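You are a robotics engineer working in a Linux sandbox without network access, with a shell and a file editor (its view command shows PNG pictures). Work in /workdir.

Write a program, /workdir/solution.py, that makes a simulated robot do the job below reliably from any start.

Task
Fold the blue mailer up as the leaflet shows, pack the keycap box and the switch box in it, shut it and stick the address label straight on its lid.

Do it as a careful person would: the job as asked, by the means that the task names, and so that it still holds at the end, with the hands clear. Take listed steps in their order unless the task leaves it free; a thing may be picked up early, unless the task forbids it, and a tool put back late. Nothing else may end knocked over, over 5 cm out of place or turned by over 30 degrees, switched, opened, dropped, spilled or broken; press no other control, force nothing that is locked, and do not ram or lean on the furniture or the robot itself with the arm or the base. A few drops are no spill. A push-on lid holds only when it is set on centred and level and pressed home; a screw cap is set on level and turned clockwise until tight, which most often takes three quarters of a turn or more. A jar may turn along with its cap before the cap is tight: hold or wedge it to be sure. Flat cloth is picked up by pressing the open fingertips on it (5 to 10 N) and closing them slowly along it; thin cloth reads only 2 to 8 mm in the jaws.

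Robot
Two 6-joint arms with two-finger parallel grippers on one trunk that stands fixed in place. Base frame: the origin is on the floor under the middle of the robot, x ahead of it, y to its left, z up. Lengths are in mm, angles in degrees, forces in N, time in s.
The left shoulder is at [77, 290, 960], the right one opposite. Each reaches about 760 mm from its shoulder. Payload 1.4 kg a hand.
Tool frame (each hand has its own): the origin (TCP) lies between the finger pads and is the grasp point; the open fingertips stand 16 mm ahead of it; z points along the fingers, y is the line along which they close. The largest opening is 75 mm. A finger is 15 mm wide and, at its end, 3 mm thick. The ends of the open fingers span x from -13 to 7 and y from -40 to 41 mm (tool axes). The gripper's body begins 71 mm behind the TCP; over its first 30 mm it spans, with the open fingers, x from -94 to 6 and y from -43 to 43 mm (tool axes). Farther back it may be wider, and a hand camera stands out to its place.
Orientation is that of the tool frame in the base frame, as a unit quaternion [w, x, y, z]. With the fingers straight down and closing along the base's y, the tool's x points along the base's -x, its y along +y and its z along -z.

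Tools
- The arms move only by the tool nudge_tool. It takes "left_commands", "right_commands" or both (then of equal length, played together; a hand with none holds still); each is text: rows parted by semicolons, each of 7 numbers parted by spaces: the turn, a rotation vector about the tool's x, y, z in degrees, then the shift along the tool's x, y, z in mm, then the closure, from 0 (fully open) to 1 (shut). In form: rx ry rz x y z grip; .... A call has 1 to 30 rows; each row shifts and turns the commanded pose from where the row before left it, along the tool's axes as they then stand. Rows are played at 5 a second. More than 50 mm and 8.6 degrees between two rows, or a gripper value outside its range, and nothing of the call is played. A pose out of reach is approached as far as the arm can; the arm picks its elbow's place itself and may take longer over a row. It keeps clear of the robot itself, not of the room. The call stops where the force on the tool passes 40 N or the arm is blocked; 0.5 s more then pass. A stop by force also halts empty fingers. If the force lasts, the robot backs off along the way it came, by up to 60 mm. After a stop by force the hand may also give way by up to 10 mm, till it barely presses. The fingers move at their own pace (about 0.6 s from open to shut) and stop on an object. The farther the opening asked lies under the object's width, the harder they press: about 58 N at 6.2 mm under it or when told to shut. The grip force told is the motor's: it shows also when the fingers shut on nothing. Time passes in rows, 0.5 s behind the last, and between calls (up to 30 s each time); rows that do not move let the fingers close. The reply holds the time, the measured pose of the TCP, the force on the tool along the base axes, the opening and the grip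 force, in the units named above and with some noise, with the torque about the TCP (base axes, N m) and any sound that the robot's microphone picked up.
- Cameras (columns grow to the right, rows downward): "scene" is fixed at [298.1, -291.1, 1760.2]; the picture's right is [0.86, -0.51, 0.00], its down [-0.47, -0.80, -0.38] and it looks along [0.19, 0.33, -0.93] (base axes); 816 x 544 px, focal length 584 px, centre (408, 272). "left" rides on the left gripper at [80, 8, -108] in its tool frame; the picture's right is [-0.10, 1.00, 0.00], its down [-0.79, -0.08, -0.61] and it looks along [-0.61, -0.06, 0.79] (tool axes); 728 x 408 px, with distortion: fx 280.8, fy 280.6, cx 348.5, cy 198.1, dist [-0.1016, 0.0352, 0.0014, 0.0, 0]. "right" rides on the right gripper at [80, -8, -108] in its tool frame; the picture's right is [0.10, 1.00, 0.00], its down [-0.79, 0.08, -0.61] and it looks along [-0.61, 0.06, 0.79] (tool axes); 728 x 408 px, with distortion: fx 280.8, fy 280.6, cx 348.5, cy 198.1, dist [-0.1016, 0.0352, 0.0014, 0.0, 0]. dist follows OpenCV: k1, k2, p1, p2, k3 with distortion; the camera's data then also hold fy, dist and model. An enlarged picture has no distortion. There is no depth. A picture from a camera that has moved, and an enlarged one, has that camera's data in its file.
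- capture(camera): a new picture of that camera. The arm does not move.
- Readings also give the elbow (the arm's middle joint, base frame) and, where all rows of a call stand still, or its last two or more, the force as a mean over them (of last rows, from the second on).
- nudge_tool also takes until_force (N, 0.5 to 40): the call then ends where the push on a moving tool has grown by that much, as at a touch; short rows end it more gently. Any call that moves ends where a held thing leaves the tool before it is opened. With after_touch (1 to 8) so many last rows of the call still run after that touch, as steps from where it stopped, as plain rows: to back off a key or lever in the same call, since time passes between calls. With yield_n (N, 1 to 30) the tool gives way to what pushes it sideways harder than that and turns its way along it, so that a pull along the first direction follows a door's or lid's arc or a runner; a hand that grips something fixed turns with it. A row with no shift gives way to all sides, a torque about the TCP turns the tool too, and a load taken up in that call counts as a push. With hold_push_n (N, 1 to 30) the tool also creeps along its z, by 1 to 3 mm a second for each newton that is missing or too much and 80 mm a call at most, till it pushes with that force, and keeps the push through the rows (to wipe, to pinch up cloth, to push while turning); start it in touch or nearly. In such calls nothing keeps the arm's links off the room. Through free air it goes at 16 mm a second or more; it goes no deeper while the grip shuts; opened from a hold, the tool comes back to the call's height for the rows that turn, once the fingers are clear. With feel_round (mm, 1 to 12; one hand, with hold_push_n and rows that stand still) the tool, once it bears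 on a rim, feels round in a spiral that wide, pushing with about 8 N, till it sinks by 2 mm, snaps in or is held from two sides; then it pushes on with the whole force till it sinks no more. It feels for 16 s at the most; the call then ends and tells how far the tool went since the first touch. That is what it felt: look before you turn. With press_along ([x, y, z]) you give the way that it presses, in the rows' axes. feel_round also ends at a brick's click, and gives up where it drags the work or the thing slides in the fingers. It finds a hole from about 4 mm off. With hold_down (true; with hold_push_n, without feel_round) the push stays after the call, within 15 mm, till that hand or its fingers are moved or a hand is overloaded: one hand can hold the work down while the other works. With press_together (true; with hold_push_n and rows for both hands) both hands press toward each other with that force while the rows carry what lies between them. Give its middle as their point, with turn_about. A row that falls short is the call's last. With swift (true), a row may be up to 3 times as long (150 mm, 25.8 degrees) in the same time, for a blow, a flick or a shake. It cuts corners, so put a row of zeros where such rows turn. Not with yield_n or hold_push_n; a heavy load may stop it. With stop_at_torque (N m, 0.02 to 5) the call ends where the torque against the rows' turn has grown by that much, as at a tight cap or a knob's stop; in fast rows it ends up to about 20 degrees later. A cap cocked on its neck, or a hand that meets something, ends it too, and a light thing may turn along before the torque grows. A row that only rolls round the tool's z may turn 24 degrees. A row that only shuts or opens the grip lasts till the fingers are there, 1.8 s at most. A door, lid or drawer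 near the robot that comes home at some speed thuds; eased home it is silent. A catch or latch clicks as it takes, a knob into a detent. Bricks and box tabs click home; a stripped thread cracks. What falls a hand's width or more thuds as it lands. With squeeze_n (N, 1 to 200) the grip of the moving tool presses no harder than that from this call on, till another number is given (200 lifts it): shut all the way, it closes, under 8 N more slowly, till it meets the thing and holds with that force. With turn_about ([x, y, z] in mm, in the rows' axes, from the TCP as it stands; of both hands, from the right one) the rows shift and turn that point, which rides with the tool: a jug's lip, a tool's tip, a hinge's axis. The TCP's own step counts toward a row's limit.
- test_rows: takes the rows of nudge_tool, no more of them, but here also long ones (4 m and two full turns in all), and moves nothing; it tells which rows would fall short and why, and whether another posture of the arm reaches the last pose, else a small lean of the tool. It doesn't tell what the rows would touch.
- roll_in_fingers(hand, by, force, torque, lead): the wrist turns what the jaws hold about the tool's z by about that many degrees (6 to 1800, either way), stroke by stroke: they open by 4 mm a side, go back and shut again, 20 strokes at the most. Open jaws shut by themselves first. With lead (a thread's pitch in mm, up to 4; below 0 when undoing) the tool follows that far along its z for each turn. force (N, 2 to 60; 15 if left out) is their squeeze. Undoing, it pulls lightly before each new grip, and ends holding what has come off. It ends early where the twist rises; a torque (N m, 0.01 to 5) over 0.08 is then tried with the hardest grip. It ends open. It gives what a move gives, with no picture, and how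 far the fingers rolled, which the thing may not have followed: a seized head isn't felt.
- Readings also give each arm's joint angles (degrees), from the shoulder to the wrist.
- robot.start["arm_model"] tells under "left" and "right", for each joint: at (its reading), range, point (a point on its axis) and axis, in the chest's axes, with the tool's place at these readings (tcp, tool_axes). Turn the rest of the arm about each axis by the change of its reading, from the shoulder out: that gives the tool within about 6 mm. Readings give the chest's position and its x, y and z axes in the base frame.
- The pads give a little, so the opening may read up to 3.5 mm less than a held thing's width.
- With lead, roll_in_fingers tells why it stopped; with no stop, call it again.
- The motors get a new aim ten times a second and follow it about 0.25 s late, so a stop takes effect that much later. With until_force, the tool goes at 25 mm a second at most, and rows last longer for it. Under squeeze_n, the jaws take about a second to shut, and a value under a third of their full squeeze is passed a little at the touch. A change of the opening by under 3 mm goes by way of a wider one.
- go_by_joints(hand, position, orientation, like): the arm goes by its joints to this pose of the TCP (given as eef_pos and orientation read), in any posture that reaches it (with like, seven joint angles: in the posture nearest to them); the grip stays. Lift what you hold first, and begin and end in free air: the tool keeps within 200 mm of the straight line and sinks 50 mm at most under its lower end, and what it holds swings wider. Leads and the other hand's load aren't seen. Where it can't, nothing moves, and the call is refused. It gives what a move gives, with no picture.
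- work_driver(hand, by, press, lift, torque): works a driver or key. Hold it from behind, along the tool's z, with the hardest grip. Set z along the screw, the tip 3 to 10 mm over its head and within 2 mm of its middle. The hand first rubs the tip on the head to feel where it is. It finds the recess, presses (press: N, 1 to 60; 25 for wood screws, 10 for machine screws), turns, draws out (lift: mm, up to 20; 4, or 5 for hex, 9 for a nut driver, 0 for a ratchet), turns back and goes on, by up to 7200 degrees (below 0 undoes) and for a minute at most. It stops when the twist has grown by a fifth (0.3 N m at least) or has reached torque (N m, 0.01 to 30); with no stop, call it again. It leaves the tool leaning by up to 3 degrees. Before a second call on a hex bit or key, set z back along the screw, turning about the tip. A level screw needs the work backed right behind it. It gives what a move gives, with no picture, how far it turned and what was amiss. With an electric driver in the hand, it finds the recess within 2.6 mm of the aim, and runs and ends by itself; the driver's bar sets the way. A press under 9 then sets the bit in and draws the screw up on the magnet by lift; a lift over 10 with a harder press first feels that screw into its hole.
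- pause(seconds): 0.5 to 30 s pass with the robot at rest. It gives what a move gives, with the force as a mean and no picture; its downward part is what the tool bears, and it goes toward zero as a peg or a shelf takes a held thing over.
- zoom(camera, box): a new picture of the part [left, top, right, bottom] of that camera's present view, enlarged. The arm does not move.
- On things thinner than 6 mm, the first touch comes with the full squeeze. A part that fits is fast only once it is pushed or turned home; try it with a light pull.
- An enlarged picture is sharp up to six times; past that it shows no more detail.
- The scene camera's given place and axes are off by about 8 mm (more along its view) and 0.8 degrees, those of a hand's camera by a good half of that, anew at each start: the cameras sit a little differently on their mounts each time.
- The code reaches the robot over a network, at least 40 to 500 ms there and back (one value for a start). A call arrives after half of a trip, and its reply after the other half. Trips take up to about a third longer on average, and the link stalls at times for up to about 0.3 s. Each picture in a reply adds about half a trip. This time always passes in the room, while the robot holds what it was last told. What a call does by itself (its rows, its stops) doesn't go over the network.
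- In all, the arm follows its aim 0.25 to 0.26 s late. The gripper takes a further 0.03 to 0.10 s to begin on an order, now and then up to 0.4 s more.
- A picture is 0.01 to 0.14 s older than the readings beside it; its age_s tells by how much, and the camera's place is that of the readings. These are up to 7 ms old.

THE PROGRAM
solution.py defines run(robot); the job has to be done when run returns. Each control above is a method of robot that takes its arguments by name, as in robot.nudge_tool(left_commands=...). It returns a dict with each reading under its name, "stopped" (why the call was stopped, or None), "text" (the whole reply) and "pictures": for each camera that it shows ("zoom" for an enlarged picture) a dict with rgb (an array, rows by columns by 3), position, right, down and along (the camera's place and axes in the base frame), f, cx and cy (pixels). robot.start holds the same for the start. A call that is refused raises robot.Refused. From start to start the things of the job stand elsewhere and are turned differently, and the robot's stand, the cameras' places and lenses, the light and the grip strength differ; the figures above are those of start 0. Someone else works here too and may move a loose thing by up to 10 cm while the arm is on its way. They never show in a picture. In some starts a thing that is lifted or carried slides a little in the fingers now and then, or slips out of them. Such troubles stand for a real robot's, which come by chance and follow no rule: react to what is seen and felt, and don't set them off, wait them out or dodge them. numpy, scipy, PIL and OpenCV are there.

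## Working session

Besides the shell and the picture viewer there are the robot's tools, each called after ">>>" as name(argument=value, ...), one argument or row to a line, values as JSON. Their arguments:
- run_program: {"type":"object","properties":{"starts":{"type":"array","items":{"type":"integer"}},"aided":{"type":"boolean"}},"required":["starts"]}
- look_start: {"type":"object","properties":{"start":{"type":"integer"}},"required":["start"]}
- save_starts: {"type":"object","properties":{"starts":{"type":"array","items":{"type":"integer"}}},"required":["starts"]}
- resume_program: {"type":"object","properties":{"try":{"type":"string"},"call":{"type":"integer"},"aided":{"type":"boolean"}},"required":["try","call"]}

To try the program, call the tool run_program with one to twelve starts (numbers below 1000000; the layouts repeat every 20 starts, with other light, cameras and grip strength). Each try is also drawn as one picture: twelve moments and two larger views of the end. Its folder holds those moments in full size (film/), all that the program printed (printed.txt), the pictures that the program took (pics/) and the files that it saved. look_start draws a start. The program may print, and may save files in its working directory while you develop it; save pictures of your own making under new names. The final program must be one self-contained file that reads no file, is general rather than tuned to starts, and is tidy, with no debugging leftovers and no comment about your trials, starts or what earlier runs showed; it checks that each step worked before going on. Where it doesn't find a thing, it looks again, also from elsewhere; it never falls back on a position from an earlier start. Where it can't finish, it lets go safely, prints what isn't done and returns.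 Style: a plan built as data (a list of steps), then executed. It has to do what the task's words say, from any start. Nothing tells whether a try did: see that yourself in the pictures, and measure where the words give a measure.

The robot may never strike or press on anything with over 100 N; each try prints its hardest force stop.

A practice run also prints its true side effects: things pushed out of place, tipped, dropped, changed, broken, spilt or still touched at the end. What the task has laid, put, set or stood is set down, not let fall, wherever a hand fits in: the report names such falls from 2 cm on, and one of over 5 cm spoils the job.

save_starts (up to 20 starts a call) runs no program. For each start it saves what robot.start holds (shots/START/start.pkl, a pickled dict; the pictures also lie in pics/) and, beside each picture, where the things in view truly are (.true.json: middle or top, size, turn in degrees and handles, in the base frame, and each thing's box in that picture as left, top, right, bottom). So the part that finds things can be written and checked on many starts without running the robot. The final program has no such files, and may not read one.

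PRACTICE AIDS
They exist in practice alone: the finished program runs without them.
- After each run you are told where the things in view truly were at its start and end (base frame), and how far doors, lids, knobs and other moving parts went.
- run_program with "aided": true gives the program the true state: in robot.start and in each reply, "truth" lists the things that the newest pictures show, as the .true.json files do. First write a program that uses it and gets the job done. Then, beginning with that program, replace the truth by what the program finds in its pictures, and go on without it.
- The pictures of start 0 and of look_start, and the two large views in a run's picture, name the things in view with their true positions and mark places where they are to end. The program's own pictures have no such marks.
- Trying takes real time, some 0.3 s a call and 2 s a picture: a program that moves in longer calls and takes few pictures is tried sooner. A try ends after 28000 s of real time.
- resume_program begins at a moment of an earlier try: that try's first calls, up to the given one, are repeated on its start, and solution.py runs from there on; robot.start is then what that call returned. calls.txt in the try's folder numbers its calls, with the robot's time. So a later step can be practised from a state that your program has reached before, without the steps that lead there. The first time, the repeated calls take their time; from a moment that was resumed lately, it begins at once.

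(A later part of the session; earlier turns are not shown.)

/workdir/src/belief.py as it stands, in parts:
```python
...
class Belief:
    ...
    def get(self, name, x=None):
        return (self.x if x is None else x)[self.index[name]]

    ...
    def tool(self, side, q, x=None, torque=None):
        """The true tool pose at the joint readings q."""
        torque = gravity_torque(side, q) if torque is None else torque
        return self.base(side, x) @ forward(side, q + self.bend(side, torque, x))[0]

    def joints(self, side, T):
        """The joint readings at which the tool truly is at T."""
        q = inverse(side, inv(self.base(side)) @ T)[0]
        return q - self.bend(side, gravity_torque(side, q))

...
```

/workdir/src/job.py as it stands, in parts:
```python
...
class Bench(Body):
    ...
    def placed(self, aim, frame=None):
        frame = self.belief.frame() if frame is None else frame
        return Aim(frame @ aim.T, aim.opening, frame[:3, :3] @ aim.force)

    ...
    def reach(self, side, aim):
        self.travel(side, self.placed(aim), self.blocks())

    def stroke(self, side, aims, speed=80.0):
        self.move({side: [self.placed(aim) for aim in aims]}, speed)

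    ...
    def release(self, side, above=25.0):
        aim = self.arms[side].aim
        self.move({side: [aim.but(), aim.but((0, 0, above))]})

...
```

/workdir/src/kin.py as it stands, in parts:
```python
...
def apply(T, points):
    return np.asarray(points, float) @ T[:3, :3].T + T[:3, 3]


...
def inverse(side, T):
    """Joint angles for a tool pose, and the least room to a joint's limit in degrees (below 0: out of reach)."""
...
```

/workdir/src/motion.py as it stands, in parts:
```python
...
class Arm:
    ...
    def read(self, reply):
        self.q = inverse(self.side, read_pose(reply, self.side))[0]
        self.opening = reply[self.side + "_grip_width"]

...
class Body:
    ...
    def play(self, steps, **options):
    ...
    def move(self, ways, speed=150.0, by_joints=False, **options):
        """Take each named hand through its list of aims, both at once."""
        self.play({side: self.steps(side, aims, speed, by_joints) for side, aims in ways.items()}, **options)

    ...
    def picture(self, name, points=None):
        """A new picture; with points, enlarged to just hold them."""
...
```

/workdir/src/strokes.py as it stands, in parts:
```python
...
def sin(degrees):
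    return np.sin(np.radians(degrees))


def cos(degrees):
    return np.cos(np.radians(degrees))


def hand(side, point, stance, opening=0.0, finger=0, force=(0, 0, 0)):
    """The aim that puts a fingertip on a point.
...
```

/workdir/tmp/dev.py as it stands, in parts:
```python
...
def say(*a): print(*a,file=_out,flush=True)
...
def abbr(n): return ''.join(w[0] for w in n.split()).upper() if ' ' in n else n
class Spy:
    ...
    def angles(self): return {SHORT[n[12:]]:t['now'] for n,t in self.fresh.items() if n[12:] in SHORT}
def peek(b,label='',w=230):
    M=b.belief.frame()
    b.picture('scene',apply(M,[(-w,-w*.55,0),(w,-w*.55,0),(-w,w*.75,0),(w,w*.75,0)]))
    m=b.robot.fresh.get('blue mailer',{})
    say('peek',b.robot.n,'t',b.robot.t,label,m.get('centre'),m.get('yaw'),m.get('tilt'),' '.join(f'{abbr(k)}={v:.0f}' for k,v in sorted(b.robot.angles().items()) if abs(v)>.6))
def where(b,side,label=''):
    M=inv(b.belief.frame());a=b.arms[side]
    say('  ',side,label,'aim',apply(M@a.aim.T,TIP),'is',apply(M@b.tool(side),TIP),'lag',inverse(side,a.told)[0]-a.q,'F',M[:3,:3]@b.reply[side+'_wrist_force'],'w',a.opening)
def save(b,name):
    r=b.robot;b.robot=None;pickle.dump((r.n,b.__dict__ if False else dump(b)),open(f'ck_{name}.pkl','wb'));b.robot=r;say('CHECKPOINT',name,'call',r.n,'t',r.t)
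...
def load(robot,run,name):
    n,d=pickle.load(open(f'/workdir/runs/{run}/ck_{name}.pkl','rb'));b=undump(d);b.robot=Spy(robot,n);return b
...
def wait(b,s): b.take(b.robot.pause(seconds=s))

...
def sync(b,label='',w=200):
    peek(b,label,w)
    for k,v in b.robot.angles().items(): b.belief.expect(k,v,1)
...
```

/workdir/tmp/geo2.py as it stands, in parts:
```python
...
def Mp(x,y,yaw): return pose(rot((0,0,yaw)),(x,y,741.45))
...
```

```bash
cd /workdir && cat tmp/dev.py; cat tmp/e18.py; cat mk last; cat tmp/geo2.py; cat tmp/lib.py
```

```text
# ---- development helpers
import pickle,time,os,sys
np.set_printoptions(suppress=True,linewidth=200,precision=1)
_out=open('log.txt','w')
def say(*a): print(*a,file=_out,flush=True)
SHORT={'front wall':'front','back wall':'back','lid':'lid','tuck flap':'tuck'}
for _s in SIGN:
    for _a,_b in [('front ear','front ear'),('back ear','back ear'),('lid wing','wing'),('outer wall','outer'),('wall top','top'),('inner wall','inner')]: SHORT[f'{_s} {_a}']=f'{_s} {_b}'
def abbr(n): return ''.join(w[0] for w in n.split()).upper() if ' ' in n else n
class Spy:
    def __init__(self,robot,n=0):
        self.r=robot;self.n=n;self.start=robot.start;self.Refused=robot.Refused;self.truth={};self.t=0;self.fresh={}
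        for t in robot.start.get('truth',[]): self.truth[t['name']]=t
    def __getattr__(self,k):
        f=getattr(self.r,k)
        def g(**kw):
            self.n+=1
            r=f(**kw);self.t=r.get('t',self.t)
            if r.get('pictures'):
                self.fresh={t['name']:t for t in r.get('truth',[])};self.truth.update(self.fresh)
            odd=[l for l in r['text'].splitlines() if k in('nudge_tool','go_by_joints','pause') and not l.startswith(('t:','left_','right_','chest','left joints allow','right joints allow','stops so far'))]
            if odd: say('   !',self.n,k,odd)
            return r
        return g
    def angles(self): return {SHORT[n[12:]]:t['now'] for n,t in self.fresh.items() if n[12:] in SHORT}
def peek(b,label='',w=230):
    M=b.belief.frame()
    b.picture('scene',apply(M,[(-w,-w*.55,0),(w,-w*.55,0),(-w,w*.75,0),(w,w*.75,0)]))
    m=b.robot.fresh.get('blue mailer',{})
    say('peek',b.robot.n,'t',b.robot.t,label,m.get('centre'),m.get('yaw'),m.get('tilt'),' '.join(f'{abbr(k)}={v:.0f}' for k,v in sorted(b.robot.angles().items()) if abs(v)>.6))
def where(b,side,label=''):
    M=inv(b.belief.frame());a=b.arms[side]
    say('  ',side,label,'aim',apply(M@a.aim.T,TIP),'is',apply(M@b.tool(side),TIP),'lag',inverse(side,a.told)[0]-a.q,'F',M[:3,:3]@b.reply[side+'_wrist_force'],'w',a.opening)
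def save(b,name):
    r=b.robot;b.robot=None;pickle.dump((r.n,b.__dict__ if False else dump(b)),open(f'ck_{name}.pkl','wb'));b.robot=r;say('CHECKPOINT',name,'call',r.n,'t',r.t)
def dump(o):
    if type(o).__name__ in CLS(): return ('@',type(o).__name__,{k:dump(v) for k,v in o.__dict__.items()})
    if isinstance(o,dict): return {k:dump(v) for k,v in o.items()}
    if isinstance(o,list): return [dump(v) for v in o]
    return o
def CLS(): return {k:v for k,v in globals().items() if isinstance(v,type) and k in('Body','Bench','Block','Job','Arm','Aim','Belief','View')}
def undump(o):
    if isinstance(o,tuple) and len(o)==3 and isinstance(o[0],str) and o[0]=='@':
        c=CLS()[o[1]];x=c.__new__(c);x.__dict__.update({k:undump(v) for k,v in o[2].items()});return x
    if isinstance(o,dict): return {k:undump(v) for k,v in o.items()}
    if isinstance(o,list): return [undump(v) for v in o]
    return o
def load(robot,run,name):
    n,d=pickle.load(open(f'/workdir/runs/{run}/ck_{name}.pkl','rb'));b=undump(d);b.robot=Spy(robot,n);return b
sd=lambda a:np.sin(np.radians(a));cd=lambda a:np.cos(np.radians(a))
def go(b,speed=150,by_joints=False,**ways):
    M=b.belief.frame()
    b.move({s:[Aim(M@a.T,a.opening,M[:3,:3]@a.force) for a in w] for s,w in ways.items()},speed,by_joints)
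def press(side,x,y,st,F=15,w=0): return [hand(side,(x,y,z),st,w,0,(0,0,f)) for z,f in((10,0),(3,0),(3,-F))]
L,R='left','right'
def low(b,side):
    T=inv(b.belief.frame())@b.tool(side);w=b.arms[side].opening
    P=apply(T,[(x,s*w/2,16) for x in(-5,6) for s in(-1,1)]);return P[P[:,2].argmin()]
def calibrate(robot):
    b=Bench(Spy(robot));B=b.belief
    for s in SIGN: b.reset(s,parked(s))
    v=b.picture('scene');m,sc=find_blank(v,v.told)
    B.expect('mailer',m,(8,8,3));b.look('scene')
    M=B.mailer()
    for s in SIGN:
        foot=CHAIN[s][0][0]
        for k,(h,lean,side,roll) in enumerate([(50,25,0,0),(110,10,0,-70),(100,15,0,70),(70,45,0,0),(80,15,30,20),(80,15,-30,-20)]):
            p=apply(M,(0,10,h));out=unit((p-foot)*(1,1,0));ac=np.cross((0,0,1),out)
            z=unit(np.tan(np.radians(lean))*out+np.tan(np.radians(side))*ac-(0,0,1))
            Rr=facing(z,-out)@rot((0,0,roll))
            if k==0:
                ray=Rr@unit((-75,0,124));p=apply(M,(0,20,0))-ray*h/-ray[2]
            b.move({s:[Aim(tip_at(p,Rr),75)]},350,True)
            if k==0: b.see_fingertips(s)
            b.look(s)
        b.move({s:[Aim(parked(s),0)]},350,True)
    save(b,'cal');return b
def lift(b,side,h=25,speed=150):
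    a=b.arms[side].aim;b.move({side:[a.but(),a.but((0,0,h))]},speed)
def wait(b,s): b.take(b.robot.pause(seconds=s))

def true_things(b):
    for n in('keycap box','switch box','label feeder','address label'):
        t=b.robot.truth.get(n)
        if t: b.things[n]=Block(pose(rot((0,0,t['yaw'])),t['centre']),t['size'])
def sync(b,label='',w=200):
    peek(b,label,w)
    for k,v in b.robot.angles().items(): b.belief.expect(k,v,1)
def upgrade(b):
    o=b.belief;n=Belief();ix=np.concatenate([n.index[k] for k in o.index]);n.x[ix]=o.x;n.P[np.ix_(ix,ix)]=o.P;b.belief=n;b.__class__=Bench;b.things={}
    import json
    for t in json.load(open('/workdir/shots/10/pics/000_scene.true.json'))['things']: b.robot.truth.setdefault(t['name'],t)
    true_things(b);return b

def edge(al,be,r=56.6): return np.array([50.5-101*cos(al)-r*cos(al+be),101*sin(al)+r*sin(al+be)])
def run(robot):
    b=load(robot,'034_start10','s2');B=b.belief
    y0=edge(0,0)[0]
    F=lambda y,z,d=0,p=0,t=5,w=54,ln=0,x=55:hand(R,(x,y,z),(90,-t,ln),w,-1,(0,p,-d))
    b.stroke(R,[F(y0-10,20,t=16,ln=10,w=70),F(y0-10,2,t=16,ln=10,w=70)],150);b.stroke(R,[F(y0+4,2,0,2,16,70,10),F(y0+6,20,0,2,16,70,10)],60)
    for al,t,ln,w,r in[(25,20,20,60,54),(45,25,25,50,50),(70,35,25,30,42),(92,40,25,20,42)]:
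        y,z=edge(al,.2*al,r);b.stroke(R,[F(y,z-8*(al<50),-.7*cos(al),.7*sin(al)+(al<50),t,w,ln)])
        if al>30: say(y,z,low(b,R));peek(b,al,w=180)
    wait(b,5);peek(b,w=180)
    y,z=edge(40,10,60);b.stroke(R,[F(y,z,0,0,30,20,25,60),F(y-20,z,0,0,10,20,25,100)],100);sync(b);B.expect('tipped',b.robot.fresh['blue mailer']['tilt'],1);B.expect('back',B.get('tipped'),1);save(b,'s3')
    b.park(R);b.release(L)
    H=hand(L,(25,38,1.5),(90,5,22))
    b.hold(L,H,12,35);B.expect('tipped',0,.05);sync(b);B.loosen('mailer',(4,4,2));say(b.look('scene'),B.get('mailer'));save(b,'s4')
#!/bin/bash
cd /workdir; (for f in $(cat src/ORDER); do cat src/$f; done; cat tmp/dev.py "$@") > solution.py; python3 -m py_compile solution.py; date
#!/bin/bash
# show log of newest run, montage of pics whose number >= $1 into tmp/a.png
cd /workdir; d=$(ls -d runs/* | tail -1); echo $d; date; cat $d/log.txt | cut -c1-220
fs=$(ls $d/pics/*.png 2>/dev/null | grep -v "/000_" | tail -${1:-12}); [ -z "$fs" ] && fs=$d/film.png
python3 tmp/mont.py tmp/a.png ${2:-4} ${3:-400} $fs
exec(open('/workdir/tmp/lib.py').read())
from scipy.spatial import ConvexHull,cKDTree
sd=lambda a:np.sin(np.radians(a));cd=lambda a:np.cos(np.radians(a))
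FING=[(0,-5,2),(10,-14,3.6),(28,-30,6.5),(46,-46,14.5),(60,-62,21),(68,-92,23.5),(76,-92,23.5)]
def boxp(x,y,d): return np.array([(a,b,16-c) for a in x for b in y for c in d],float)
import functools
@functools.lru_cache(None)
def pieces(w):
    out=[]
    for s in(-1,1):
        for a,b in zip(FING,FING[1:]):
            out.append((f'f{s}d{b[0]}',np.array([(x,s*(w/2+y),16-d) for d,x0,t in(a,b) for x in(x0,6) for y in(0,t)])))
    out+=[('body',boxp((-94,6),(-43,43),(76,117))),('cyl',boxp((-73,-15),(-29,29),(117,212))),('stalk',boxp((0,80),(-10,10),(112,128))),('cam',boxp((68,94),(-20,20),(112,138)))]
    return [(n,p,np.unique(ConvexHull(p).equations.round(5),axis=0)) for n,p in out]
def sdf(T,w,P):
    L=apply(inv(T),P);best=(1e9,'',None)
    for n,p,e in pieces(round(w)):
        d=(L@e[:,:3].T+e[:,3]).max(1);i=d.argmin()
        if d[i]<best[0]: best=(d[i],n,P[i])
    return best
def grid(outline,st=2.):
    o=np.array(outline,np.float32);lo,hi=o.min(0),o.max(0)
    g=[(x,y,0) for x in np.arange(lo[0],hi[0],st) for y in np.arange(lo[1],hi[1],st) if cv2.pointPolygonTest(o,(float(x),float(y)),False)>=0]
    return np.r_[g,edge_samples([outline],1.)[0][::2]*(1,1,0)]
GRID={n:grid(p[3]) for n,p in PANELS.items()}
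def gaps(T,w,angles,lim=8):
    out={}
    for n,P in panel_poses(angles).items():
        d,pc,p=sdf(T,w,apply(P,GRID[n]))
        if d-1.45<lim: out[n]=(round(d-1.45,1),pc,p.round().astype(int).tolist())
    z,n=min((apply(T,p)[:,2].min()+1.45,n) for n,p,e in pieces(round(w)))
    if z<lim: out['table']=(round(z,1),n)
    return out
def Mp(x,y,yaw): return pose(rot((0,0,yaw)),(x,y,741.45))
POSES=[Mp(330,20,-90),Mp(330,100,-90),Mp(380,20,-90),Mp(380,100,-90)]
@functools.lru_cache(None)
def cloud(w):
    P=np.concatenate([a+(b-a)*np.linspace(0,1,5)[:,None] for n,p,e in pieces(w) for a in p for b in p])
    return np.unique(P.round(),axis=0)
def armcloud(side,T,w):
    q=inverse(side,T)[0];_,at,ax=forward(side,q)
    ball=np.array([unit(v) for v in np.random.default_rng(0).normal(size=(40,3))])
    return np.concatenate([apply(T,cloud(round(w)))]+[at[3]+(at[2]-at[3])*t+ball*42 for t in np.linspace(0,1,8)]+[at[3]+(at[4]-at[3])*t+ball*42 for t in (.5,1)])
def check(side,a,angles={},other=None,poses=POSES,lim=5):
    ms=[inverse(side,M@a.T) for M in poses];bd=[];aa=[]
    for M in poses:
        P=armcloud(side,M@a.T,a.opening);bd.append(np.maximum(P[:,0]-175,P[:,2]-900).min())
        if other is not None: aa.append(armgap(side,M@a.T,a.opening,M@other.T,other.opening))
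    print(side[0],apply(a.T,TIP).round().astype(int),'ik',np.int32([m[1] for m in ms]),'q456',np.int32(ms[0][0][3:]),'body',int(min(bd)),'arms',np.int32(np.min(aa,0)) if aa else '',' '.join(f'{k}:{v[0]}{v[1]}' for k,v in gaps(a.T,a.opening,angles,lim).items()))

def links(side,T):
    q=inverse(side,T)[0];_,at,ax=forward(side,q);ln=lambda a,b:a+(b-a)*np.linspace(0,1,20)[:,None]
    return np.r_[ln(at[2],at[3]),ln(at[3],at[4])],ln(at[4],apply(T,(-44,0,-85)))
def armgap(side,T,w,T2,w2):
    o='left' if side=='right' else 'right';a,b=links(side,T);c,d=links(o,T2);D=lambda p,q:cKDTree(p).query(q)[0].min()
    return D(apply(T,cloud(round(w))),apply(T2,cloud(round(w2)))),min(D(a,c),D(a,d),D(b,c))-155
L,R='left','right'
import pickle,sys,glob,os,time
for _f in open('/workdir/src/ORDER').read().split():
    exec(compile(open(f'/workdir/src/{_f}').read(),f'/workdir/src/{_f}','exec'))
np.set_printoptions(suppress=True,linewidth=200,precision=1)
def overlay(view,T,angles,name=None,k=1):
    im=cv2.resize(np.ascontiguousarray(view.rgb[...,::-1]).astype(np.uint8),None,fx=k,fy=k)
    for n,P in panel_poses(angles).items():
        p=(view.project(apply(T@P,[(x,y,0) for x,y in PANELS[n][3]]))+.5)*k-.5
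        cv2.polylines(im,[np.round(p*8).astype(np.int32)],True,(0,255,255),1,cv2.LINE_AA,shift=3)
    if name: cv2.imwrite(name,im)
    return im
```

View /workdir/start0/pics/000_scene.png

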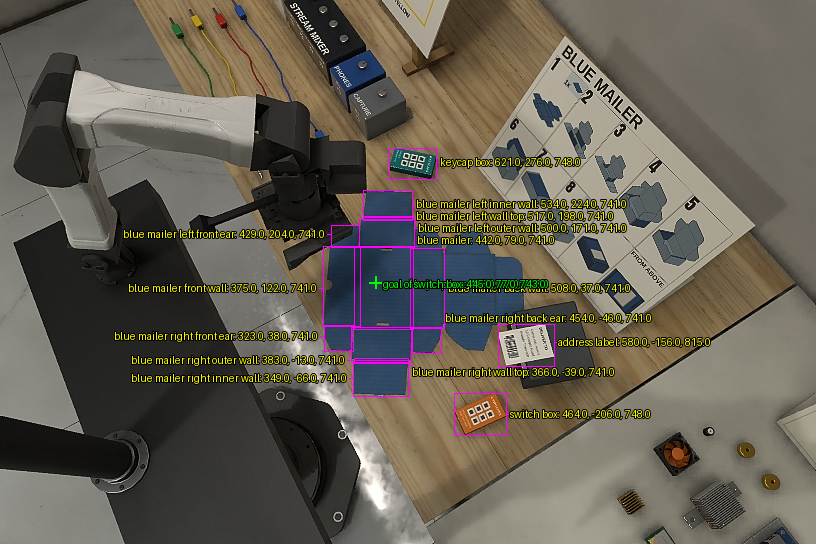

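```bash
cd /workdir && ls runs | tail -5; ls runs/035_start10 runs/035_start10/pics runs/035_start10/film; python3 -c "
import json
for t in json.load(open('shots/10/pics/000_scene.true.json'))['things']: print(t)
" | cut -c1-330; nproc
```

```text
031_start10
032_start10
033_start10
034_start10
035_start10
runs/035_start10:
calls.txt
ck_s3.pkl
ck_s4.pkl
film
film.png
log.txt
pics
printed.txt
solution.py

runs/035_start10/film:
00_131s.png
01_140s.png
02_140s.png
03_149s.png
04_158s.png
05_158s.png
06_168s.png
07_168s.png
08_178s.png
09_188s.png
10_188s.png
11_198s.png

runs/035_start10/pics:
140_zoom.json
140_zoom.png
146_zoom.json
146_zoom.png
148_zoom.json
148_zoom.png
151_zoom.json
151_zoom.png
153_zoom.json
153_zoom.png
156_zoom.json
156_zoom.png
161_zoom.json
161_zoom.png
162_zoom.json
162_zoom.png
{'name': 'blue mailer', 'centre': [302.0, 50.0, 741.0], 'size': [160.0, 101.0, 3.0], 'yaw': -88.0, 'tilt': 0, 'foot_top_z': [740.0, 743.0], 'box': [349, 280, 449, 356]}
{'name': 'keycap box', 'centre': [575.0, 260.0, 748.0], 'size': [46.0, 86.0, 17.0], 'yaw': -105.0, 'tilt': 0, 'foot_top_z': [740.0, 757.0]}
{'name': 'blue mailer inside', 'top': [306.0, 50.0, 743.0], 'size': [116.0, 74.0], 'yaw': -88.0}
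{'name': 'switch box', 'centre': [386.0, -183.0, 748.0], 'size': [42.0, 76.0, 17.0], 'yaw': -41.0, 'tilt': 0, 'foot_top_z': [740.0, 757.0], 'box': [487, 226, 534, 265]}
{'name': 'address label', 'centre': [466.0, -133.0, 815.0], 'size': [56.0, 80.0, 0.0], 'yaw': -86.0, 'tilt': 0, 'foot_top_z': [815.0, 816.0], 'box': [456, 175, 496, 224]}
{'name': 'blue mailer left back ear', 'centre': [377.0, 151.0, 741.0], 'handles': [[372.0, 168.0, 741.0]], 'moves': 'turns', 'axis': [1.0, 0.03, 0.0], 'pivot': [380.0, 130.0, 741.0], 'now': 0.0, 'shut_open': [90.0, 0.0], 'box': [322, 274, 351, 306]}
{'name': 'blue mailer left wall top', 'centre': [298.0, 191.0, 741.0], 'moves': 'turns', 'axis': [1.0, 0.03, 0.0], 'pivot': [298.0, 188.0, 741.0], 'now': -0.0, 'shut_open': [90.0, 0.0], 'box': [316, 311, 331, 364]}
{'name': 'blue mailer left outer wall', 'centre': [299.0, 159.0, 741.0], 'moves': 'turns', 'axis': [1.0, 0.03, 0.0], 'pivot': [300.0, 131.0, 741.0], 'now': -0.0, 'shut_open': [90.0, 0.0], 'box': [318, 302, 362, 365]}
{'name': 'blue mailer left inner wall', 'centre': [297.0, 222.0, 741.0], 'handles': [[297.0, 242.0, 741.0]], 'moves': 'turns', 'axis': [1.0, 0.03, 0.0], 'pivot': [298.0, 194.0, 741.0], 'now': -0.0, 'shut_open': [90.0, 0.0], 'box': [286, 312, 327, 370]}
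{'name': 'blue mailer right inner wall', 'centre': [307.0, -121.0, 741.0], 'handles': [[308.0, -142.0, 741.0]], 'moves': 'turns', 'axis': [-1.0, -0.03, 0.0], 'pivot': [306.0, -94.0, 741.0], 'now': -0.0, 'shut_open': [90.0, 0.0], 'box': [467, 268, 510, 323]}
{'name': 'blue mailer right wall top', 'centre': [306.0, -90.0, 741.0], 'moves': 'turns', 'axis': [-1.0, -0.03, 0.0], 'pivot': [306.0, -87.0, 741.0], 'now': -0.0, 'shut_open': [90.0, 0.0], 'box': [464, 273, 482, 324]}
{'name': 'label feeder', 'centre': [509.0, -130.0, 777.0], 'size': [120.0, 118.0, 75.0], 'yaw': -86.0, 'tilt': 0, 'foot_top_z': [740.0, 815.0], 'box': [428, 141, 510, 225]}
{'name': 'blue mailer left lid wing', 'centre': [456.0, 145.0, 741.0], 'handles': [[466.0, 164.0, 741.0]], 'moves': 'turns', 'axis': [1.0, 0.03, 0.0], 'pivot': [455.0, 124.0, 741.0], 'now': 0.0, 'shut_open': [90.0, 0.0], 'box': [314, 226, 348, 271]}
{'name': 'blue mailer right outer wall', 'centre': [305.0, -59.0, 741.0], 'moves': 'turns', 'axis': [-1.0, -0.03, 0.0], 'pivot': [305.0, -30.0, 741.0], 'now': -0.0, 'shut_open': [90.0, 0.0], 'box': [434, 272, 479, 333]}
{'name': 'blue mailer right back ear', 'centre': [383.0, -46.0, 741.0], 'handles': [[379.0, -63.0, 741.0]], 'moves': 'turns', 'axis': [-1.0, -0.03, 0.0], 'pivot': [384.0, -24.0, 741.0], 'now': 0.0, 'shut_open': [90.0, 0.0], 'box': [424, 251, 455, 279]}
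{'name': 'blue mailer left front ear', 'centre': [222.0, 147.0, 741.0], 'handles': [[225.0, 164.0, 741.0]], 'moves': 'turns', 'axis': [1.0, 0.03, 0.0], 'pivot': [220.0, 125.0, 741.0], 'now': -0.0, 'shut_open': [90.0, 0.0], 'box': [340, 357, 371, 388]}
2
```

```bash
cd /workdir && cat > tmp/g1.py <<'E'
exec(open('/workdir/tmp/geo2.py').read())
for side in (R,L):
  for M,n in((Mp(350,57,-92),'350,57'),(Mp(385,100,-90),'385,100'),(Mp(350,57,-110),'y-110'),(Mp(350,57,-70),'y-70')):
    o=[]
    for y,sg in((-40,1),(195,-1)):
      for ln in(0,10,20,30,40):
        ts=[t for t in range(0,80) if inverse(side,M@hand(side,(35,y,1.5),(90,sg*t,ln),60,sg).T)[1]<4]
        o.append(ts[0] if ts else 80)
    print(side,n,o)
E
python3 tmp/g1.py
```

```text
right 350,57 [33, 42, 50, 58, 67, 0, 0, 0, 0, 0]
right 385,100 [19, 29, 39, 48, 58, 0, 0, 0, 0, 0]
right y-110 [43, 57, 68, 79, 80, 0, 0, 80, 80, 77]
right y-70 [28, 32, 36, 39, 43, 0, 0, 0, 0, 0]
left 350,57 [42, 47, 51, 54, 58, 0, 0, 0, 0, 75]
left 385,100 [40, 44, 47, 50, 53, 0, 0, 0, 0, 0]
left y-110 [39, 40, 42, 43, 44, 0, 0, 0, 0, 0]
left y-70 [52, 59, 66, 72, 78, 0, 80, 77, 72, 68]
```

```bash
cd /workdir && cat > tmp/e19.py <<'E'

def run(robot):
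    b=load(robot,'035_start10','s4');B=b.belief
    b.release(L,40)
    def nip(yf,a0,tmax,Q=5):
        N=lambda t,w,f=0,z=0:hand(L,(25,yf,1.5+z),(90,t,0),w,1,(0,0,-f))
        b.reach(L,N(-2.4,75,0,25+56*sin(a0)))
        b.stroke(L,[N(-2.4,75,0,8),N(-2.4,75,0,1),N(-2.4+2*(a0>0),75,12,0)]);where(b,L)
        w0=yf+50.5+56.6*cos(a0)
        def shut(a): a.opening=0;return b.placed(a)
        b.play({L:[(a,B.joints(L,a.T)) for a in [shut(N(-1,w0,12))]*5]},squeeze_n=Q);where(b,L,w0);peek(b,'nipped',130)
        w=b.arms[L].opening
        for t in(15,30,tmax):
            b.move({L:[shut(N(t,w-3*(t/45)**2,12))]},60);where(b,L,t);peek(b,t,130)
        wait(b,3)
        b.stroke(L,[N(tmax,75,5),N(tmax,75,0,10),N(20,75,0,60)]);sync(b,'free',130)
    nip(-37,0,38)
    save(b,'n1')
    nip(-34,B.get('front')[0],38)
    nip(-30,B.get('front')[0],38)
E
./mk tmp/e19.py
```

```text
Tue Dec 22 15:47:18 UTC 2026
```

>>> resume_program(
  try="035_start10",
  call=124,
  aided=true,
)

```text
start 10: the program ran to its end; ended at 266 s after 40 calls; force stops 0; side effects: none; picture: runs/036_start10/film.png
truly, at the start (base frame, mm): blue mailer middle [302.0, 50.0, 741.0], turned -88.0 degrees; keycap box middle [575.0, 260.0, 748.0], turned -105.0 degrees; blue mailer inside top [306.0, 50.0, 743.0], turned -88.0 degrees; switch box middle [386.0, -183.0, 748.0], turned -41.0 degrees; address label middle [466.0, -133.0, 815.0], turned -86.0 degrees; blue mailer left back ear middle [377.0, 151.0, 741.0], turned to 0.0 degrees (shut 90.0, open 0.0); blue mailer left wall top middle [298.0, 191.0, 741.0], turned to -0.0 degrees (shut 90.0, open 0.0); blue mailer left outer wall middle [299.0, 159.0, 741.0], turned to -0.0 degrees (shut 90.0, open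 0.0); blue mailer left inner wall middle [297.0, 222.0, 741.0], turned to -0.0 degrees (shut 90.0, open 0.0); blue mailer right inner wall middle [307.0, -121.0, 741.0], turned to -0.0 degrees (shut 90.0, open 0.0); blue mailer right wall top middle [306.0, -90.0, 741.0], turned to -0.0 degrees (shut 90.0, open 0.0); label feeder middle [509.0, -130.0, 777.0], turned -86.0 degrees; blue mailer left lid wing middle [456.0, 145.0, 741.0], turned to 0.0 degrees (shut 90.0, open 0.0); blue mailer right outer wall middle [305.0, -59.0, 741.0], turned to -0.0 degrees (shut 90.0, open 0.0); blue mailer right back ear middle [383.0, -46.0, 741.0], turned to 0.0 degrees (shut 90.0, open 0.0); blue mailer left front ear middle [222.0, 147.0, 741.0], turned to -0.0 degrees (shut 90.0, open 0.0)
truly, at the end (base frame, mm): blue mailer middle [350.0, 50.0, 741.0], turned -91.0 degrees; keycap box middle [575.0, 260.0, 748.0], turned -105.0 degrees; blue mailer inside top [354.0, 50.0, 743.0], turned -91.0 degrees; switch box middle [387.0, -184.0, 748.0], turned -42.0 degrees; address label middle [466.0, -133.0, 815.0], turned -86.0 degrees; blue mailer front wall middle [272.0, 52.0, 743.0], turned to 2.5 degrees (shut 90.0, open 0.0); blue mailer left front ear middle [275.0, 151.0, 743.0], turned to 0.2 degrees (shut 90.0, open 0.0); blue mailer left outer wall middle [353.0, 159.0, 742.0], turned to 0.3 degrees (shut 90.0, open 0.0); blue mailer left wall top middle [354.0, 191.0, 742.0], turned to -0.0 degrees (shut 90.0, open 0.0); blue mailer back wall middle [423.0, 48.0, 759.0], turned to 38.0 degrees (shut 90.0, open 0.0); blue mailer right front ear middle [270.0, -47.0, 743.0], turned to 0.5 degrees (shut 90.0, open 0.0); blue mailer left back ear middle [425.0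, 147.0, 758.0], turned to 0.3 degrees (shut 90.0, open 0.0); blue mailer left inner wall middle [355.0, 222.0, 742.0], turned to -0.0 degrees (shut 90.0, open 0.0); blue mailer right outer wall middle [347.0, -59.0, 742.0], turned to 0.0 degrees (shut 90.0, open 0.0); blue mailer lid middle [484.0, 46.0, 807.0], turned to -0.1 degrees (shut 90.0, open 0.0); blue mailer right back ear middle [420.0, -51.0, 758.0], turned to 0.1 degrees (shut 90.0, open 0.0)
truly, parts that move: blue mailer left back ear turns from 90 (shut) to 0 (open) degrees: 0 at the start, 0 to 0.3 on the way, 0.3 at the end; blue mailer left wall top turns from 90 (shut) to 0 (open) degrees: -0 at the start, -0 to -0 on the way, -0 at the end; blue mailer left outer wall turns from 90 (shut) to 0 (open) degrees: -0 at the start, -0 to 2.5 on the way, 0.3 at the end; blue mailer left inner wall turns from 90 (shut) to 0 (open) degrees: -0 at the start, -0 to -0 on the way, -0 at the end; blue mailer right inner wall turns from 90 (shut) to 0 (open) degrees: -0 at the start, -0 to -0 on the way, -0 at the end; blue mailer right wall top turns from 90 (shut) to 0 (open) degrees: -0 at the start, -0.1 to -0 on the way, 0 at the end; blue mailer left lid wing turns from 90 (shut) to 0 (open) degrees: 0 at the start, 0 to 0.3 on the way, 0.3 at the end; blue mailer right outer wall turns from 90 (shut) to 0 (open) degrees: -0 at the start, -0.2 to 0.3 on the way, 0 at the end
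```

```bash
cd /workdir && ./last 15 5 320
```

```text
runs/036_start10
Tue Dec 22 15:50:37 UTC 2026
   left  aim [-25.  -74.5  -0.1] is [-27.5 -76.7  -1.9] lag [ 0.3  3.1  0.9 -2.  -1.3  0.5] F [ 0.3 -0.6 12.8] w 74.6
   left 70.1 aim [-25.  -72.    0.9] is [-27.9 -73.7  -1.4] lag [-0.5  2.8  0.3 -1.6 -3.  -0.7] F [-0.8 -3.2 11.1] w 67.6
peek 129 t 205.6 nipped [349.0, 57.0, 741.0] -92.0 0 back=41 front=1
   left 15 aim [-25.  -69.5  10.2] is [-26.7 -67.4   6.7] lag [-0.3  2.9  0.  -4.2 -1.1 -1.3] F [-2.3 -5.8 12.3] w 52.3
peek 131 t 209.0 15 [346.0, 56.0, 741.0] -92.0 0 back=41 front=2
   left 30 aim [-25.  -65.7  18.1] is [-23.3 -54.1   1.9] lag [-0.2  2.2 -0.3 -4.5 -0.4 -1.2] F [-3.9 -5.   8.1] w 2.0
peek 133 t 211.8 30 [338.0, 55.0, 741.0] -91.0 0 back=40 front=2
   left 38 aim [-25.  -62.8  21.7] is [-23.2 -52.3   0.8] lag [-0.3  2.3 -0.9 -5.4  0.1 -1.6] F [-3.3 -7.6  7.8] w 0.0
peek 135 t 214.1 38 [338.0, 55.0, 741.0] -91.0 0 back=40 front=2
peek 138 t 221.8 free [342.0, 55.0, 741.0] -91.0 0 back=40 front=2
CHECKPOINT n1 call 138 t 221.8
   left  aim [-25.  -71.5   1.2] is [-27.7 -73.2  -0.4] lag [-0.   3.1  0.1 -1.7 -1.9 -0.2] F [-1.4 -3.7 11.8] w 74.6
   left 73.05035218359538 aim [-25.  -70.5   0.9] is [-26.5 -73.9  -0.3] lag [ 0.   2.5  1.3 -2.9 -0.6  0.2] F [ 2.2  1.4 11.5] w 61.6
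peek 142 t 227.8 nipped [343.0, 55.0, 741.0] -92.0 0 back=39
   left 15 aim [-25.  -63.6   9.4] is [-26.3 -62.4   5.1] lag [-0.3  2.9 -0.1 -4.  -0.8 -1.1] F [-1.1 -1.7  8.5] w 36.9
peek 144 t 230.6 15 [339.0, 54.0, 741.0] -92.0 0 back=39 front=2
   left 30 aim [-25.  -60.1  16.6] is [-24.  -52.2   0.5] lag [-0.2  2.2 -0.6 -4.8  0.1 -1.3] F [-4.1 -7.3  8.9] w 0.1
peek 146 t 233.4 30 [333.0, 53.0, 741.0] -92.0 0 back=39 front=2
   left 38 aim [-25.  -57.4  19.8] is [-24.1 -51.4   0.8] lag [-0.4  2.7 -1.7 -5.7  0.5 -1.8] F [-2.8 -5.5  7.7] w 0.1
peek 148 t 235.6 38 [333.0, 53.0, 741.0] -92.0 0 back=39 front=2
peek 151 t 243.3 free [338.0, 52.0, 741.0] -92.0 0 back=39 front=2
   left  aim [-25.  -67.5   1.2] is [-26.9 -68.6  -0.3] lag [ 0.   3.2  0.1 -1.5 -1.9 -0.2] F [-2.2 -2.1 12.5] w 75.0
   left 77.05035218359538 aim [-25.  -68.5   0.8] is [-25.8 -72.2  -0.1] lag [ 0.3  2.1  1.  -2.5 -0.5  0.5] F [1.6 2.5 9.6] w 55.7
peek 155 t 249.3 nipped [341.0, 52.0, 742.0] -92.0 0 back=38
   left 15 aim [-25.  -56.7   8.7] is [-25.4 -57.7   0.1] lag [-0.2  2.3 -0.2 -3.7  0.1 -1. ] F [ 1.4 -0.8  6. ] w 0.0
peek 157 t 252.7 15 [338.0, 51.0, 741.0] -91.0 0 back=38 front=2
   left 30 aim [-25.  -53.5  15.1] is [-25.6 -56.4   0.4] lag [-0.6  2.3 -1.5 -5.8  0.9 -1.7] F [-2.3 -7.1  7.3] w 0.0
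peek 159 t 255.5 30 [338.0, 51.0, 741.0] -91.0 0 back=38 front=2
   left 38 aim [-25.  -51.1  18. ] is [-25.3 -53.6   0.3] lag [-0.5  2.3 -1.9 -7.1  1.5 -2. ] F [-2.5 -7.4  6.5] w 0.0
peek 161 t 257.8 38 [340.0, 51.0, 741.0] -91.0 0 back=38 front=2
peek 164 t 265.4 free [350.0, 50.0, 741.0] -91.0 0 back=38 front=2
```

View /workdir/tmp/a.png

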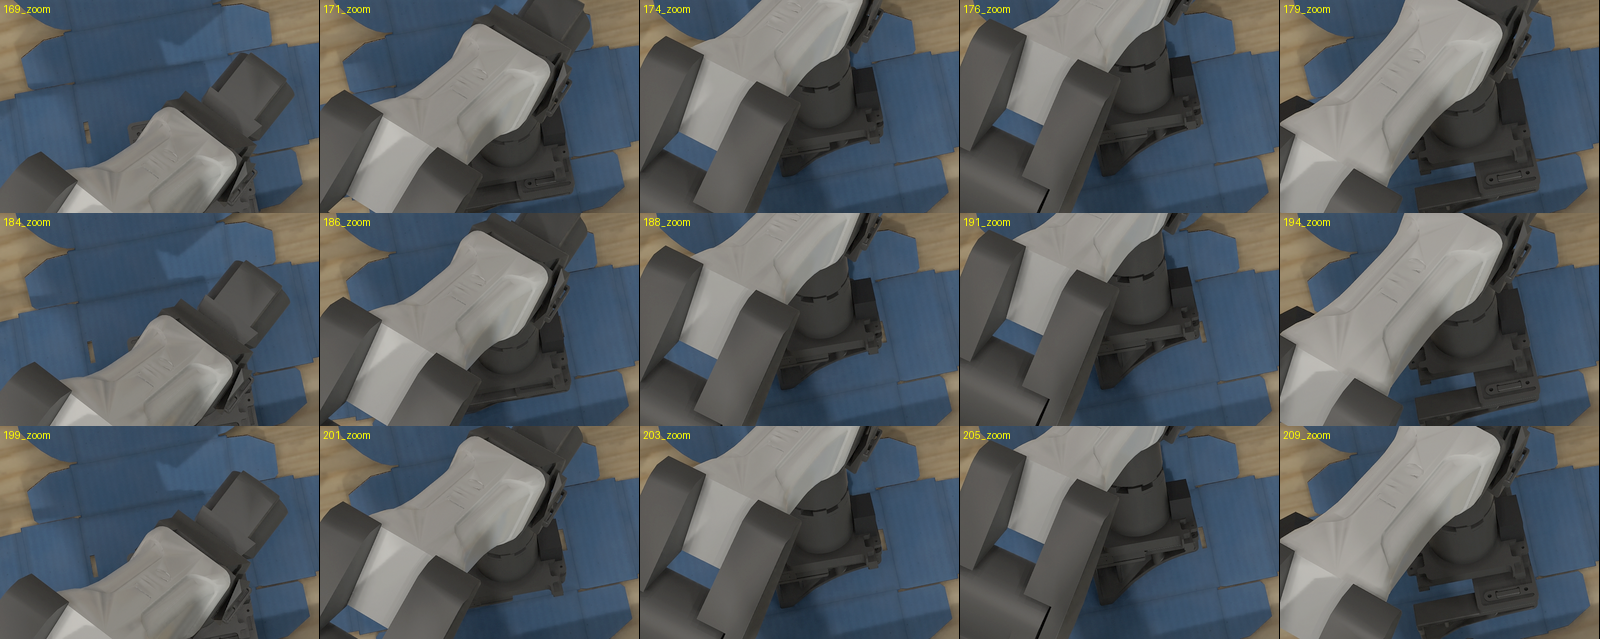

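```bash
cd /workdir && cat >> tmp/dev.py <<'E'
def hpeek(b,side,label='',w=60):
    b.picture(side,apply(b.tool(side),[(x,y,z) for x,z in((25,30),(-15,-15)) for y in(-w,w)]))
    m=b.robot.fresh.get('blue mailer',{})
    say('hpeek',b.robot.n,'t',b.robot.t,label,'w',b.arms[side].opening,m.get('centre'),m.get('yaw'),m.get('tilt'),' '.join(f'{abbr(k)}={v:.0f}' for k,v in sorted(b.robot.angles().items()) if abs(v)>.6))
E
cat > tmp/e19.py <<'E'

def run(robot):
    b=load(robot,'035_start10','s4');B=b.belief
    b.release(L,40)
    yf=-37
    N=lambda t,w,f=0,z=0:hand(L,(25,yf,1.5+z),(90,t,0),w,1,(0,0,-f))
    b.reach(L,N(-3,75,0,25))
    b.stroke(L,[N(-3,75,0,8),N(-3,75,0,1),N(-3,75,12,0)]);where(b,L);hpeek(b,L,'down');save(b,'d')
    for t,w in((-3,66),(0,62.5),(4,62.5),(9,59),(15,59),(25,55.5),(35,55.5)):
        b.stroke(L,[N(t,w,12)],40);where(b,L,t);hpeek(b,L,t)
E
./mk tmp/e19.py
```

```text
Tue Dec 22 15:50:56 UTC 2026
```

>>> resume_program(
  try="035_start10",
  call=124,
  aided=true,
)

```text
start 10: the program ran to its end; ended at 222 s after 18 calls; force stops 0; side effects: post box is still touched; picture: runs/037_start10/film.png
truly, at the start (base frame, mm): blue mailer middle [302.0, 50.0, 741.0], turned -88.0 degrees; keycap box middle [575.0, 260.0, 748.0], turned -105.0 degrees; blue mailer inside top [306.0, 50.0, 743.0], turned -88.0 degrees; switch box middle [386.0, -183.0, 748.0], turned -41.0 degrees; address label middle [466.0, -133.0, 815.0], turned -86.0 degrees; blue mailer left back ear middle [377.0, 151.0, 741.0], turned to 0.0 degrees (shut 90.0, open 0.0); blue mailer left wall top middle [298.0, 191.0, 741.0], turned to -0.0 degrees (shut 90.0, open 0.0); blue mailer left outer wall middle [299.0, 159.0, 741.0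], turned to -0.0 degrees (shut 90.0, open 0.0); blue mailer left inner wall middle [297.0, 222.0, 741.0], turned to -0.0 degrees (shut 90.0, open 0.0); blue mailer right inner wall middle [307.0, -121.0, 741.0], turned to -0.0 degrees (shut 90.0, open 0.0); blue mailer right wall top middle [306.0, -90.0, 741.0], turned to -0.0 degrees (shut 90.0, open 0.0); label feeder middle [509.0, -130.0, 777.0], turned -86.0 degrees; blue mailer left lid wing middle [456.0, 145.0, 741.0], turned to 0.0 degrees (shut 90.0, open 0.0); blue mailer right outer wall middle [305.0, -59.0, 741.0], turned to -0.0 degrees (shut 90.0, open 0.0); blue mailer right back ear middle [383.0, -46.0, 741.0], turned to 0.0 degrees (shut 90.0, open 0.0); blue mailer left front ear middle [222.0, 147.0, 741.0], turned to -0.0 degrees (shut 90.0, open 0.0)
truly, at the end (base frame, mm): blue mailer middle [348.0, 57.0, 741.0], turned -92.0 degrees; keycap box middle [575.0, 260.0, 748.0], turned -105.0 degrees; blue mailer inside top [352.0, 57.0, 743.0], turned -92.0 degrees; switch box middle [387.0, -184.0, 748.0], turned -42.0 degrees; address label middle [466.0, -133.0, 815.0], turned -86.0 degrees; blue mailer front wall middle [269.0, 59.0, 742.0], turned to 0.1 degrees (shut 90.0, open 0.0); blue mailer left front ear middle [274.0, 158.0, 742.0], turned to 0.6 degrees (shut 90.0, open 0.0); blue mailer left outer wall middle [352.0, 166.0, 742.0], turned to 0.3 degrees (shut 90.0, open 0.0); blue mailer right front ear middle [267.0, -40.0, 742.0], turned to 0.5 degrees (shut 90.0, open 0.0); blue mailer back wall middle [420.0, 54.0, 760.0], turned to 40.2 degrees (shut 90.0, open 0.0); blue mailer left back ear middle [422.0, 153.0, 759.0], turned to 0.3 degrees (shut 90.0, open 0.0);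 blue mailer right outer wall middle [344.0, -52.0, 742.0], turned to 0.3 degrees (shut 90.0, open 0.0); blue mailer left inner wall middle [354.0, 228.0, 742.0], turned to 0.0 degrees (shut 90.0, open 0.0); blue mailer right back ear middle [416.0, -45.0, 759.0], turned to 0.1 degrees (shut 90.0, open 0.0); blue mailer right wall top middle [343.0, -84.0, 742.0], turned to 0.0 degrees (shut 90.0, open 0.0); blue mailer lid middle [479.0, 52.0, 810.0], turned to -0.1 degrees (shut 90.0, open 0.0)
truly, parts that move: blue mailer left back ear turns from 90 (shut) to 0 (open) degrees: 0 at the start, 0 to 0.3 on the way, 0.3 at the end; blue mailer left wall top turns from 90 (shut) to 0 (open) degrees: -0 at the start, -0 to -0 on the way, -0 at the end; blue mailer left outer wall turns from 90 (shut) to 0 (open) degrees: -0 at the start, -0 to 0.7 on the way, 0.3 at the end; blue mailer left inner wall turns from 90 (shut) to 0 (open) degrees: -0 at the start, -0 to -0 on the way, 0 at the end; blue mailer right inner wall turns from 90 (shut) to 0 (open) degrees: -0 at the start, -0 to 0.1 on the way, 0 at the end; blue mailer right wall top turns from 90 (shut) to 0 (open) degrees: -0 at the start, -0 to -0 on the way, 0 at the end; blue mailer left lid wing turns from 90 (shut) to 0 (open) degrees: 0 at the start, 0 to 0.3 on the way, 0.3 at the end; blue mailer right outer wall turns from 90 (shut) to 0 (open) degrees: -0 at the start, -0 to 0.4 on the way, 0.3 at the end
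```

```bash
cd /workdir && ./last 8 3 520
```

```text
runs/037_start10
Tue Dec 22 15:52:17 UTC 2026
   left  aim [-25.  -74.4  -0.5] is [-28.2 -76.9  -1.8] lag [ 0.5  3.1  1.2 -2.4 -1.1  0.5] F [-1.3 -0.7 13.4] w 74.6
hpeek 128 t 204.1 down w 74.6 [350.0, 57.0, 741.0] -92.0 0 back=41 front=1
CHECKPOINT d call 128 t 204.1
   left -3 aim [-25.  -70.   -0.2] is [-28.7 -75.5  -1.6] lag [-0.4  3.1  0.2 -1.9 -1.3 -0.7] F [-1.5 -5.2 12.2] w 66.5
hpeek 130 t 206.3 -3 w 66.5 [348.0, 57.0, 741.0] -92.0 0 back=40 front=1
   left 0 aim [-25.  -68.2   1.5] is [-28.6 -75.7  -0.1] lag [-0.8  3.4 -0.5 -1.9 -2.1 -1.1] F [-0.9 -5.7 12.4] w 63.2
hpeek 132 t 208.1 0 w 63.2 [349.0, 57.0, 741.0] -92.0 0 back=40 front=4
   left 4 aim [-25.  -68.2   3.7] is [-28.7 -75.5   2.1] lag [-0.9  3.3 -0.4 -2.9 -1.9 -1.4] F [-1.6 -5.6 12.3] w 63.0
hpeek 134 t 210.1 4 w 63.0 [349.0, 57.0, 741.0] -92.0 0 back=40 front=8
   left 9 aim [-25.  -66.1   6.1] is [-28.1 -73.3   5. ] lag [-0.6  3.1 -0.1 -4.4 -0.7 -1.4] F [-1.6 -5.7 11.8] w 58.8
hpeek 136 t 212.2 9 w 58.8 [348.0, 57.0, 741.0] -92.0 0 back=40
   left 15 aim [-25.  -65.5   9.1] is [-28.1 -72.    8. ] lag [-0.7  2.8  0.2 -6.  -0.3 -1.8] F [-1.6 -5.8 11.9] w 58.9
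hpeek 138 t 214.4 15 w 58.9 [349.0, 57.0, 741.0] -92.0 0 back=40
   left 25 aim [-25.  -62.2  13.2] is [-28.  -68.4  12.6] lag [-0.4  3.3 -0.6 -7.9  0.9 -1.9] F [-0.6 -4.8 12.5] w 55.7
hpeek 140 t 217.8 25 w 55.7 [348.0, 57.0, 741.0] -92.0 0 back=40
   left 35 aim [-25.  -59.7  17.4] is [-27.4 -65.6  16.4] lag [-0.6  3.5 -1.2 -9.7  1.1 -2.7] F [-0.2 -4.6 11.7] w 55.6
hpeek 142 t 220.9 35 w 55.6 [348.0, 57.0, 741.0] -92.0 0 back=40
```

View /workdir/tmp/a.png

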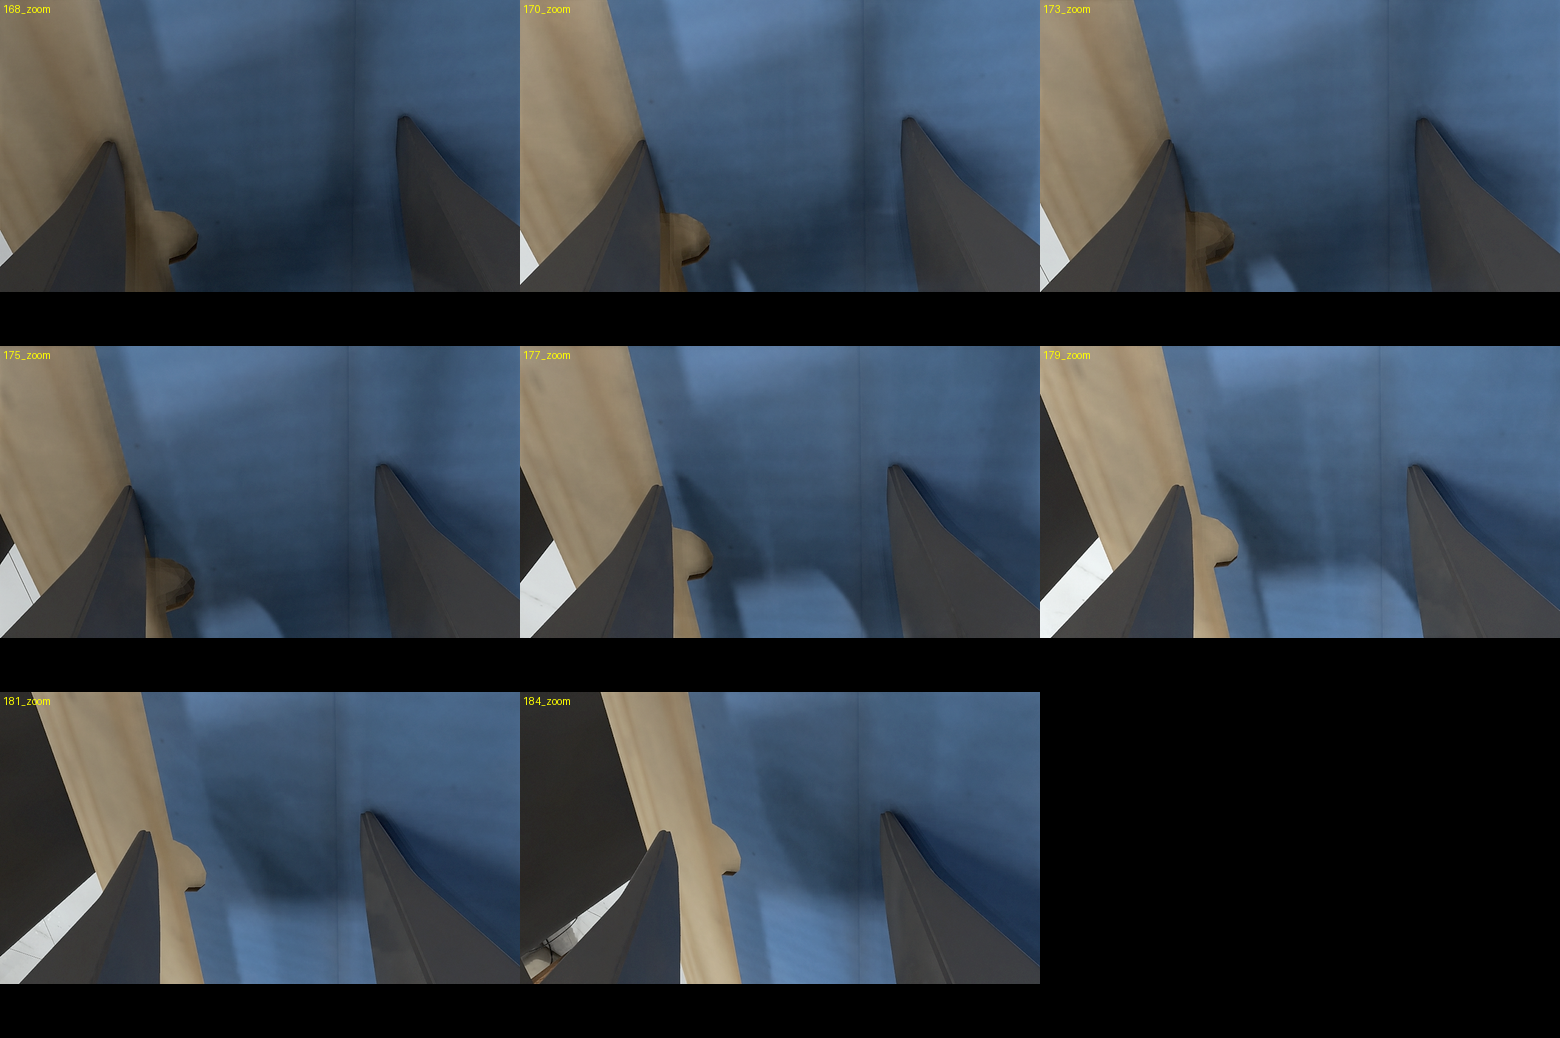

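```bash
cd /workdir && cat >> tmp/dev.py <<'E'
def rows(b,side,aims,**k): b.play({side:[(a,b.belief.joints(side,a.T)) for a in map(b.placed,aims)]},**k)
E
cat > tmp/e19.py <<'E'

def run(robot):
    b=load(robot,'037_start10','d');B=b.belief
    yf=-37
    N=lambda t,w,f=12,z=0:hand(L,(25,yf,1.5+z),(90,t,0),w,1,(0,0,-f))
    for k,seq in enumerate([[(-3,64),(-3,64),(-3,64),(4,64),(12,64),(20,64),(28,64),(35,64)],
                [(-3,66),(-3,66),(-3,63),(4,63),(12,63),(20,59.5),(28,59.5),(35,59.5)],
                [(-3,66),(-3,66),(-3,62),(15,62),(35,62)]]):
        if k: b.stroke(L,[N(-3,75,0,8),N(-3,75,0,1),N(-3,75,12,0)]);hpeek(b,L,'down')
        rows(b,L,[N(*s) for s in seq]);where(b,L);hpeek(b,L,k);wait(b,1);hpeek(b,L,k);wait(b,3);hpeek(b,L,k)
        b.stroke(L,[N(35,75,3),N(35,75,0,10),N(-3,75,0,40)]);hpeek(b,L,'free')
        if b.robot.angles().get('front',0)>8: save(b,'n');break
E
./mk tmp/e19.py
```

```text
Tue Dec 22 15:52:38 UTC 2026
```

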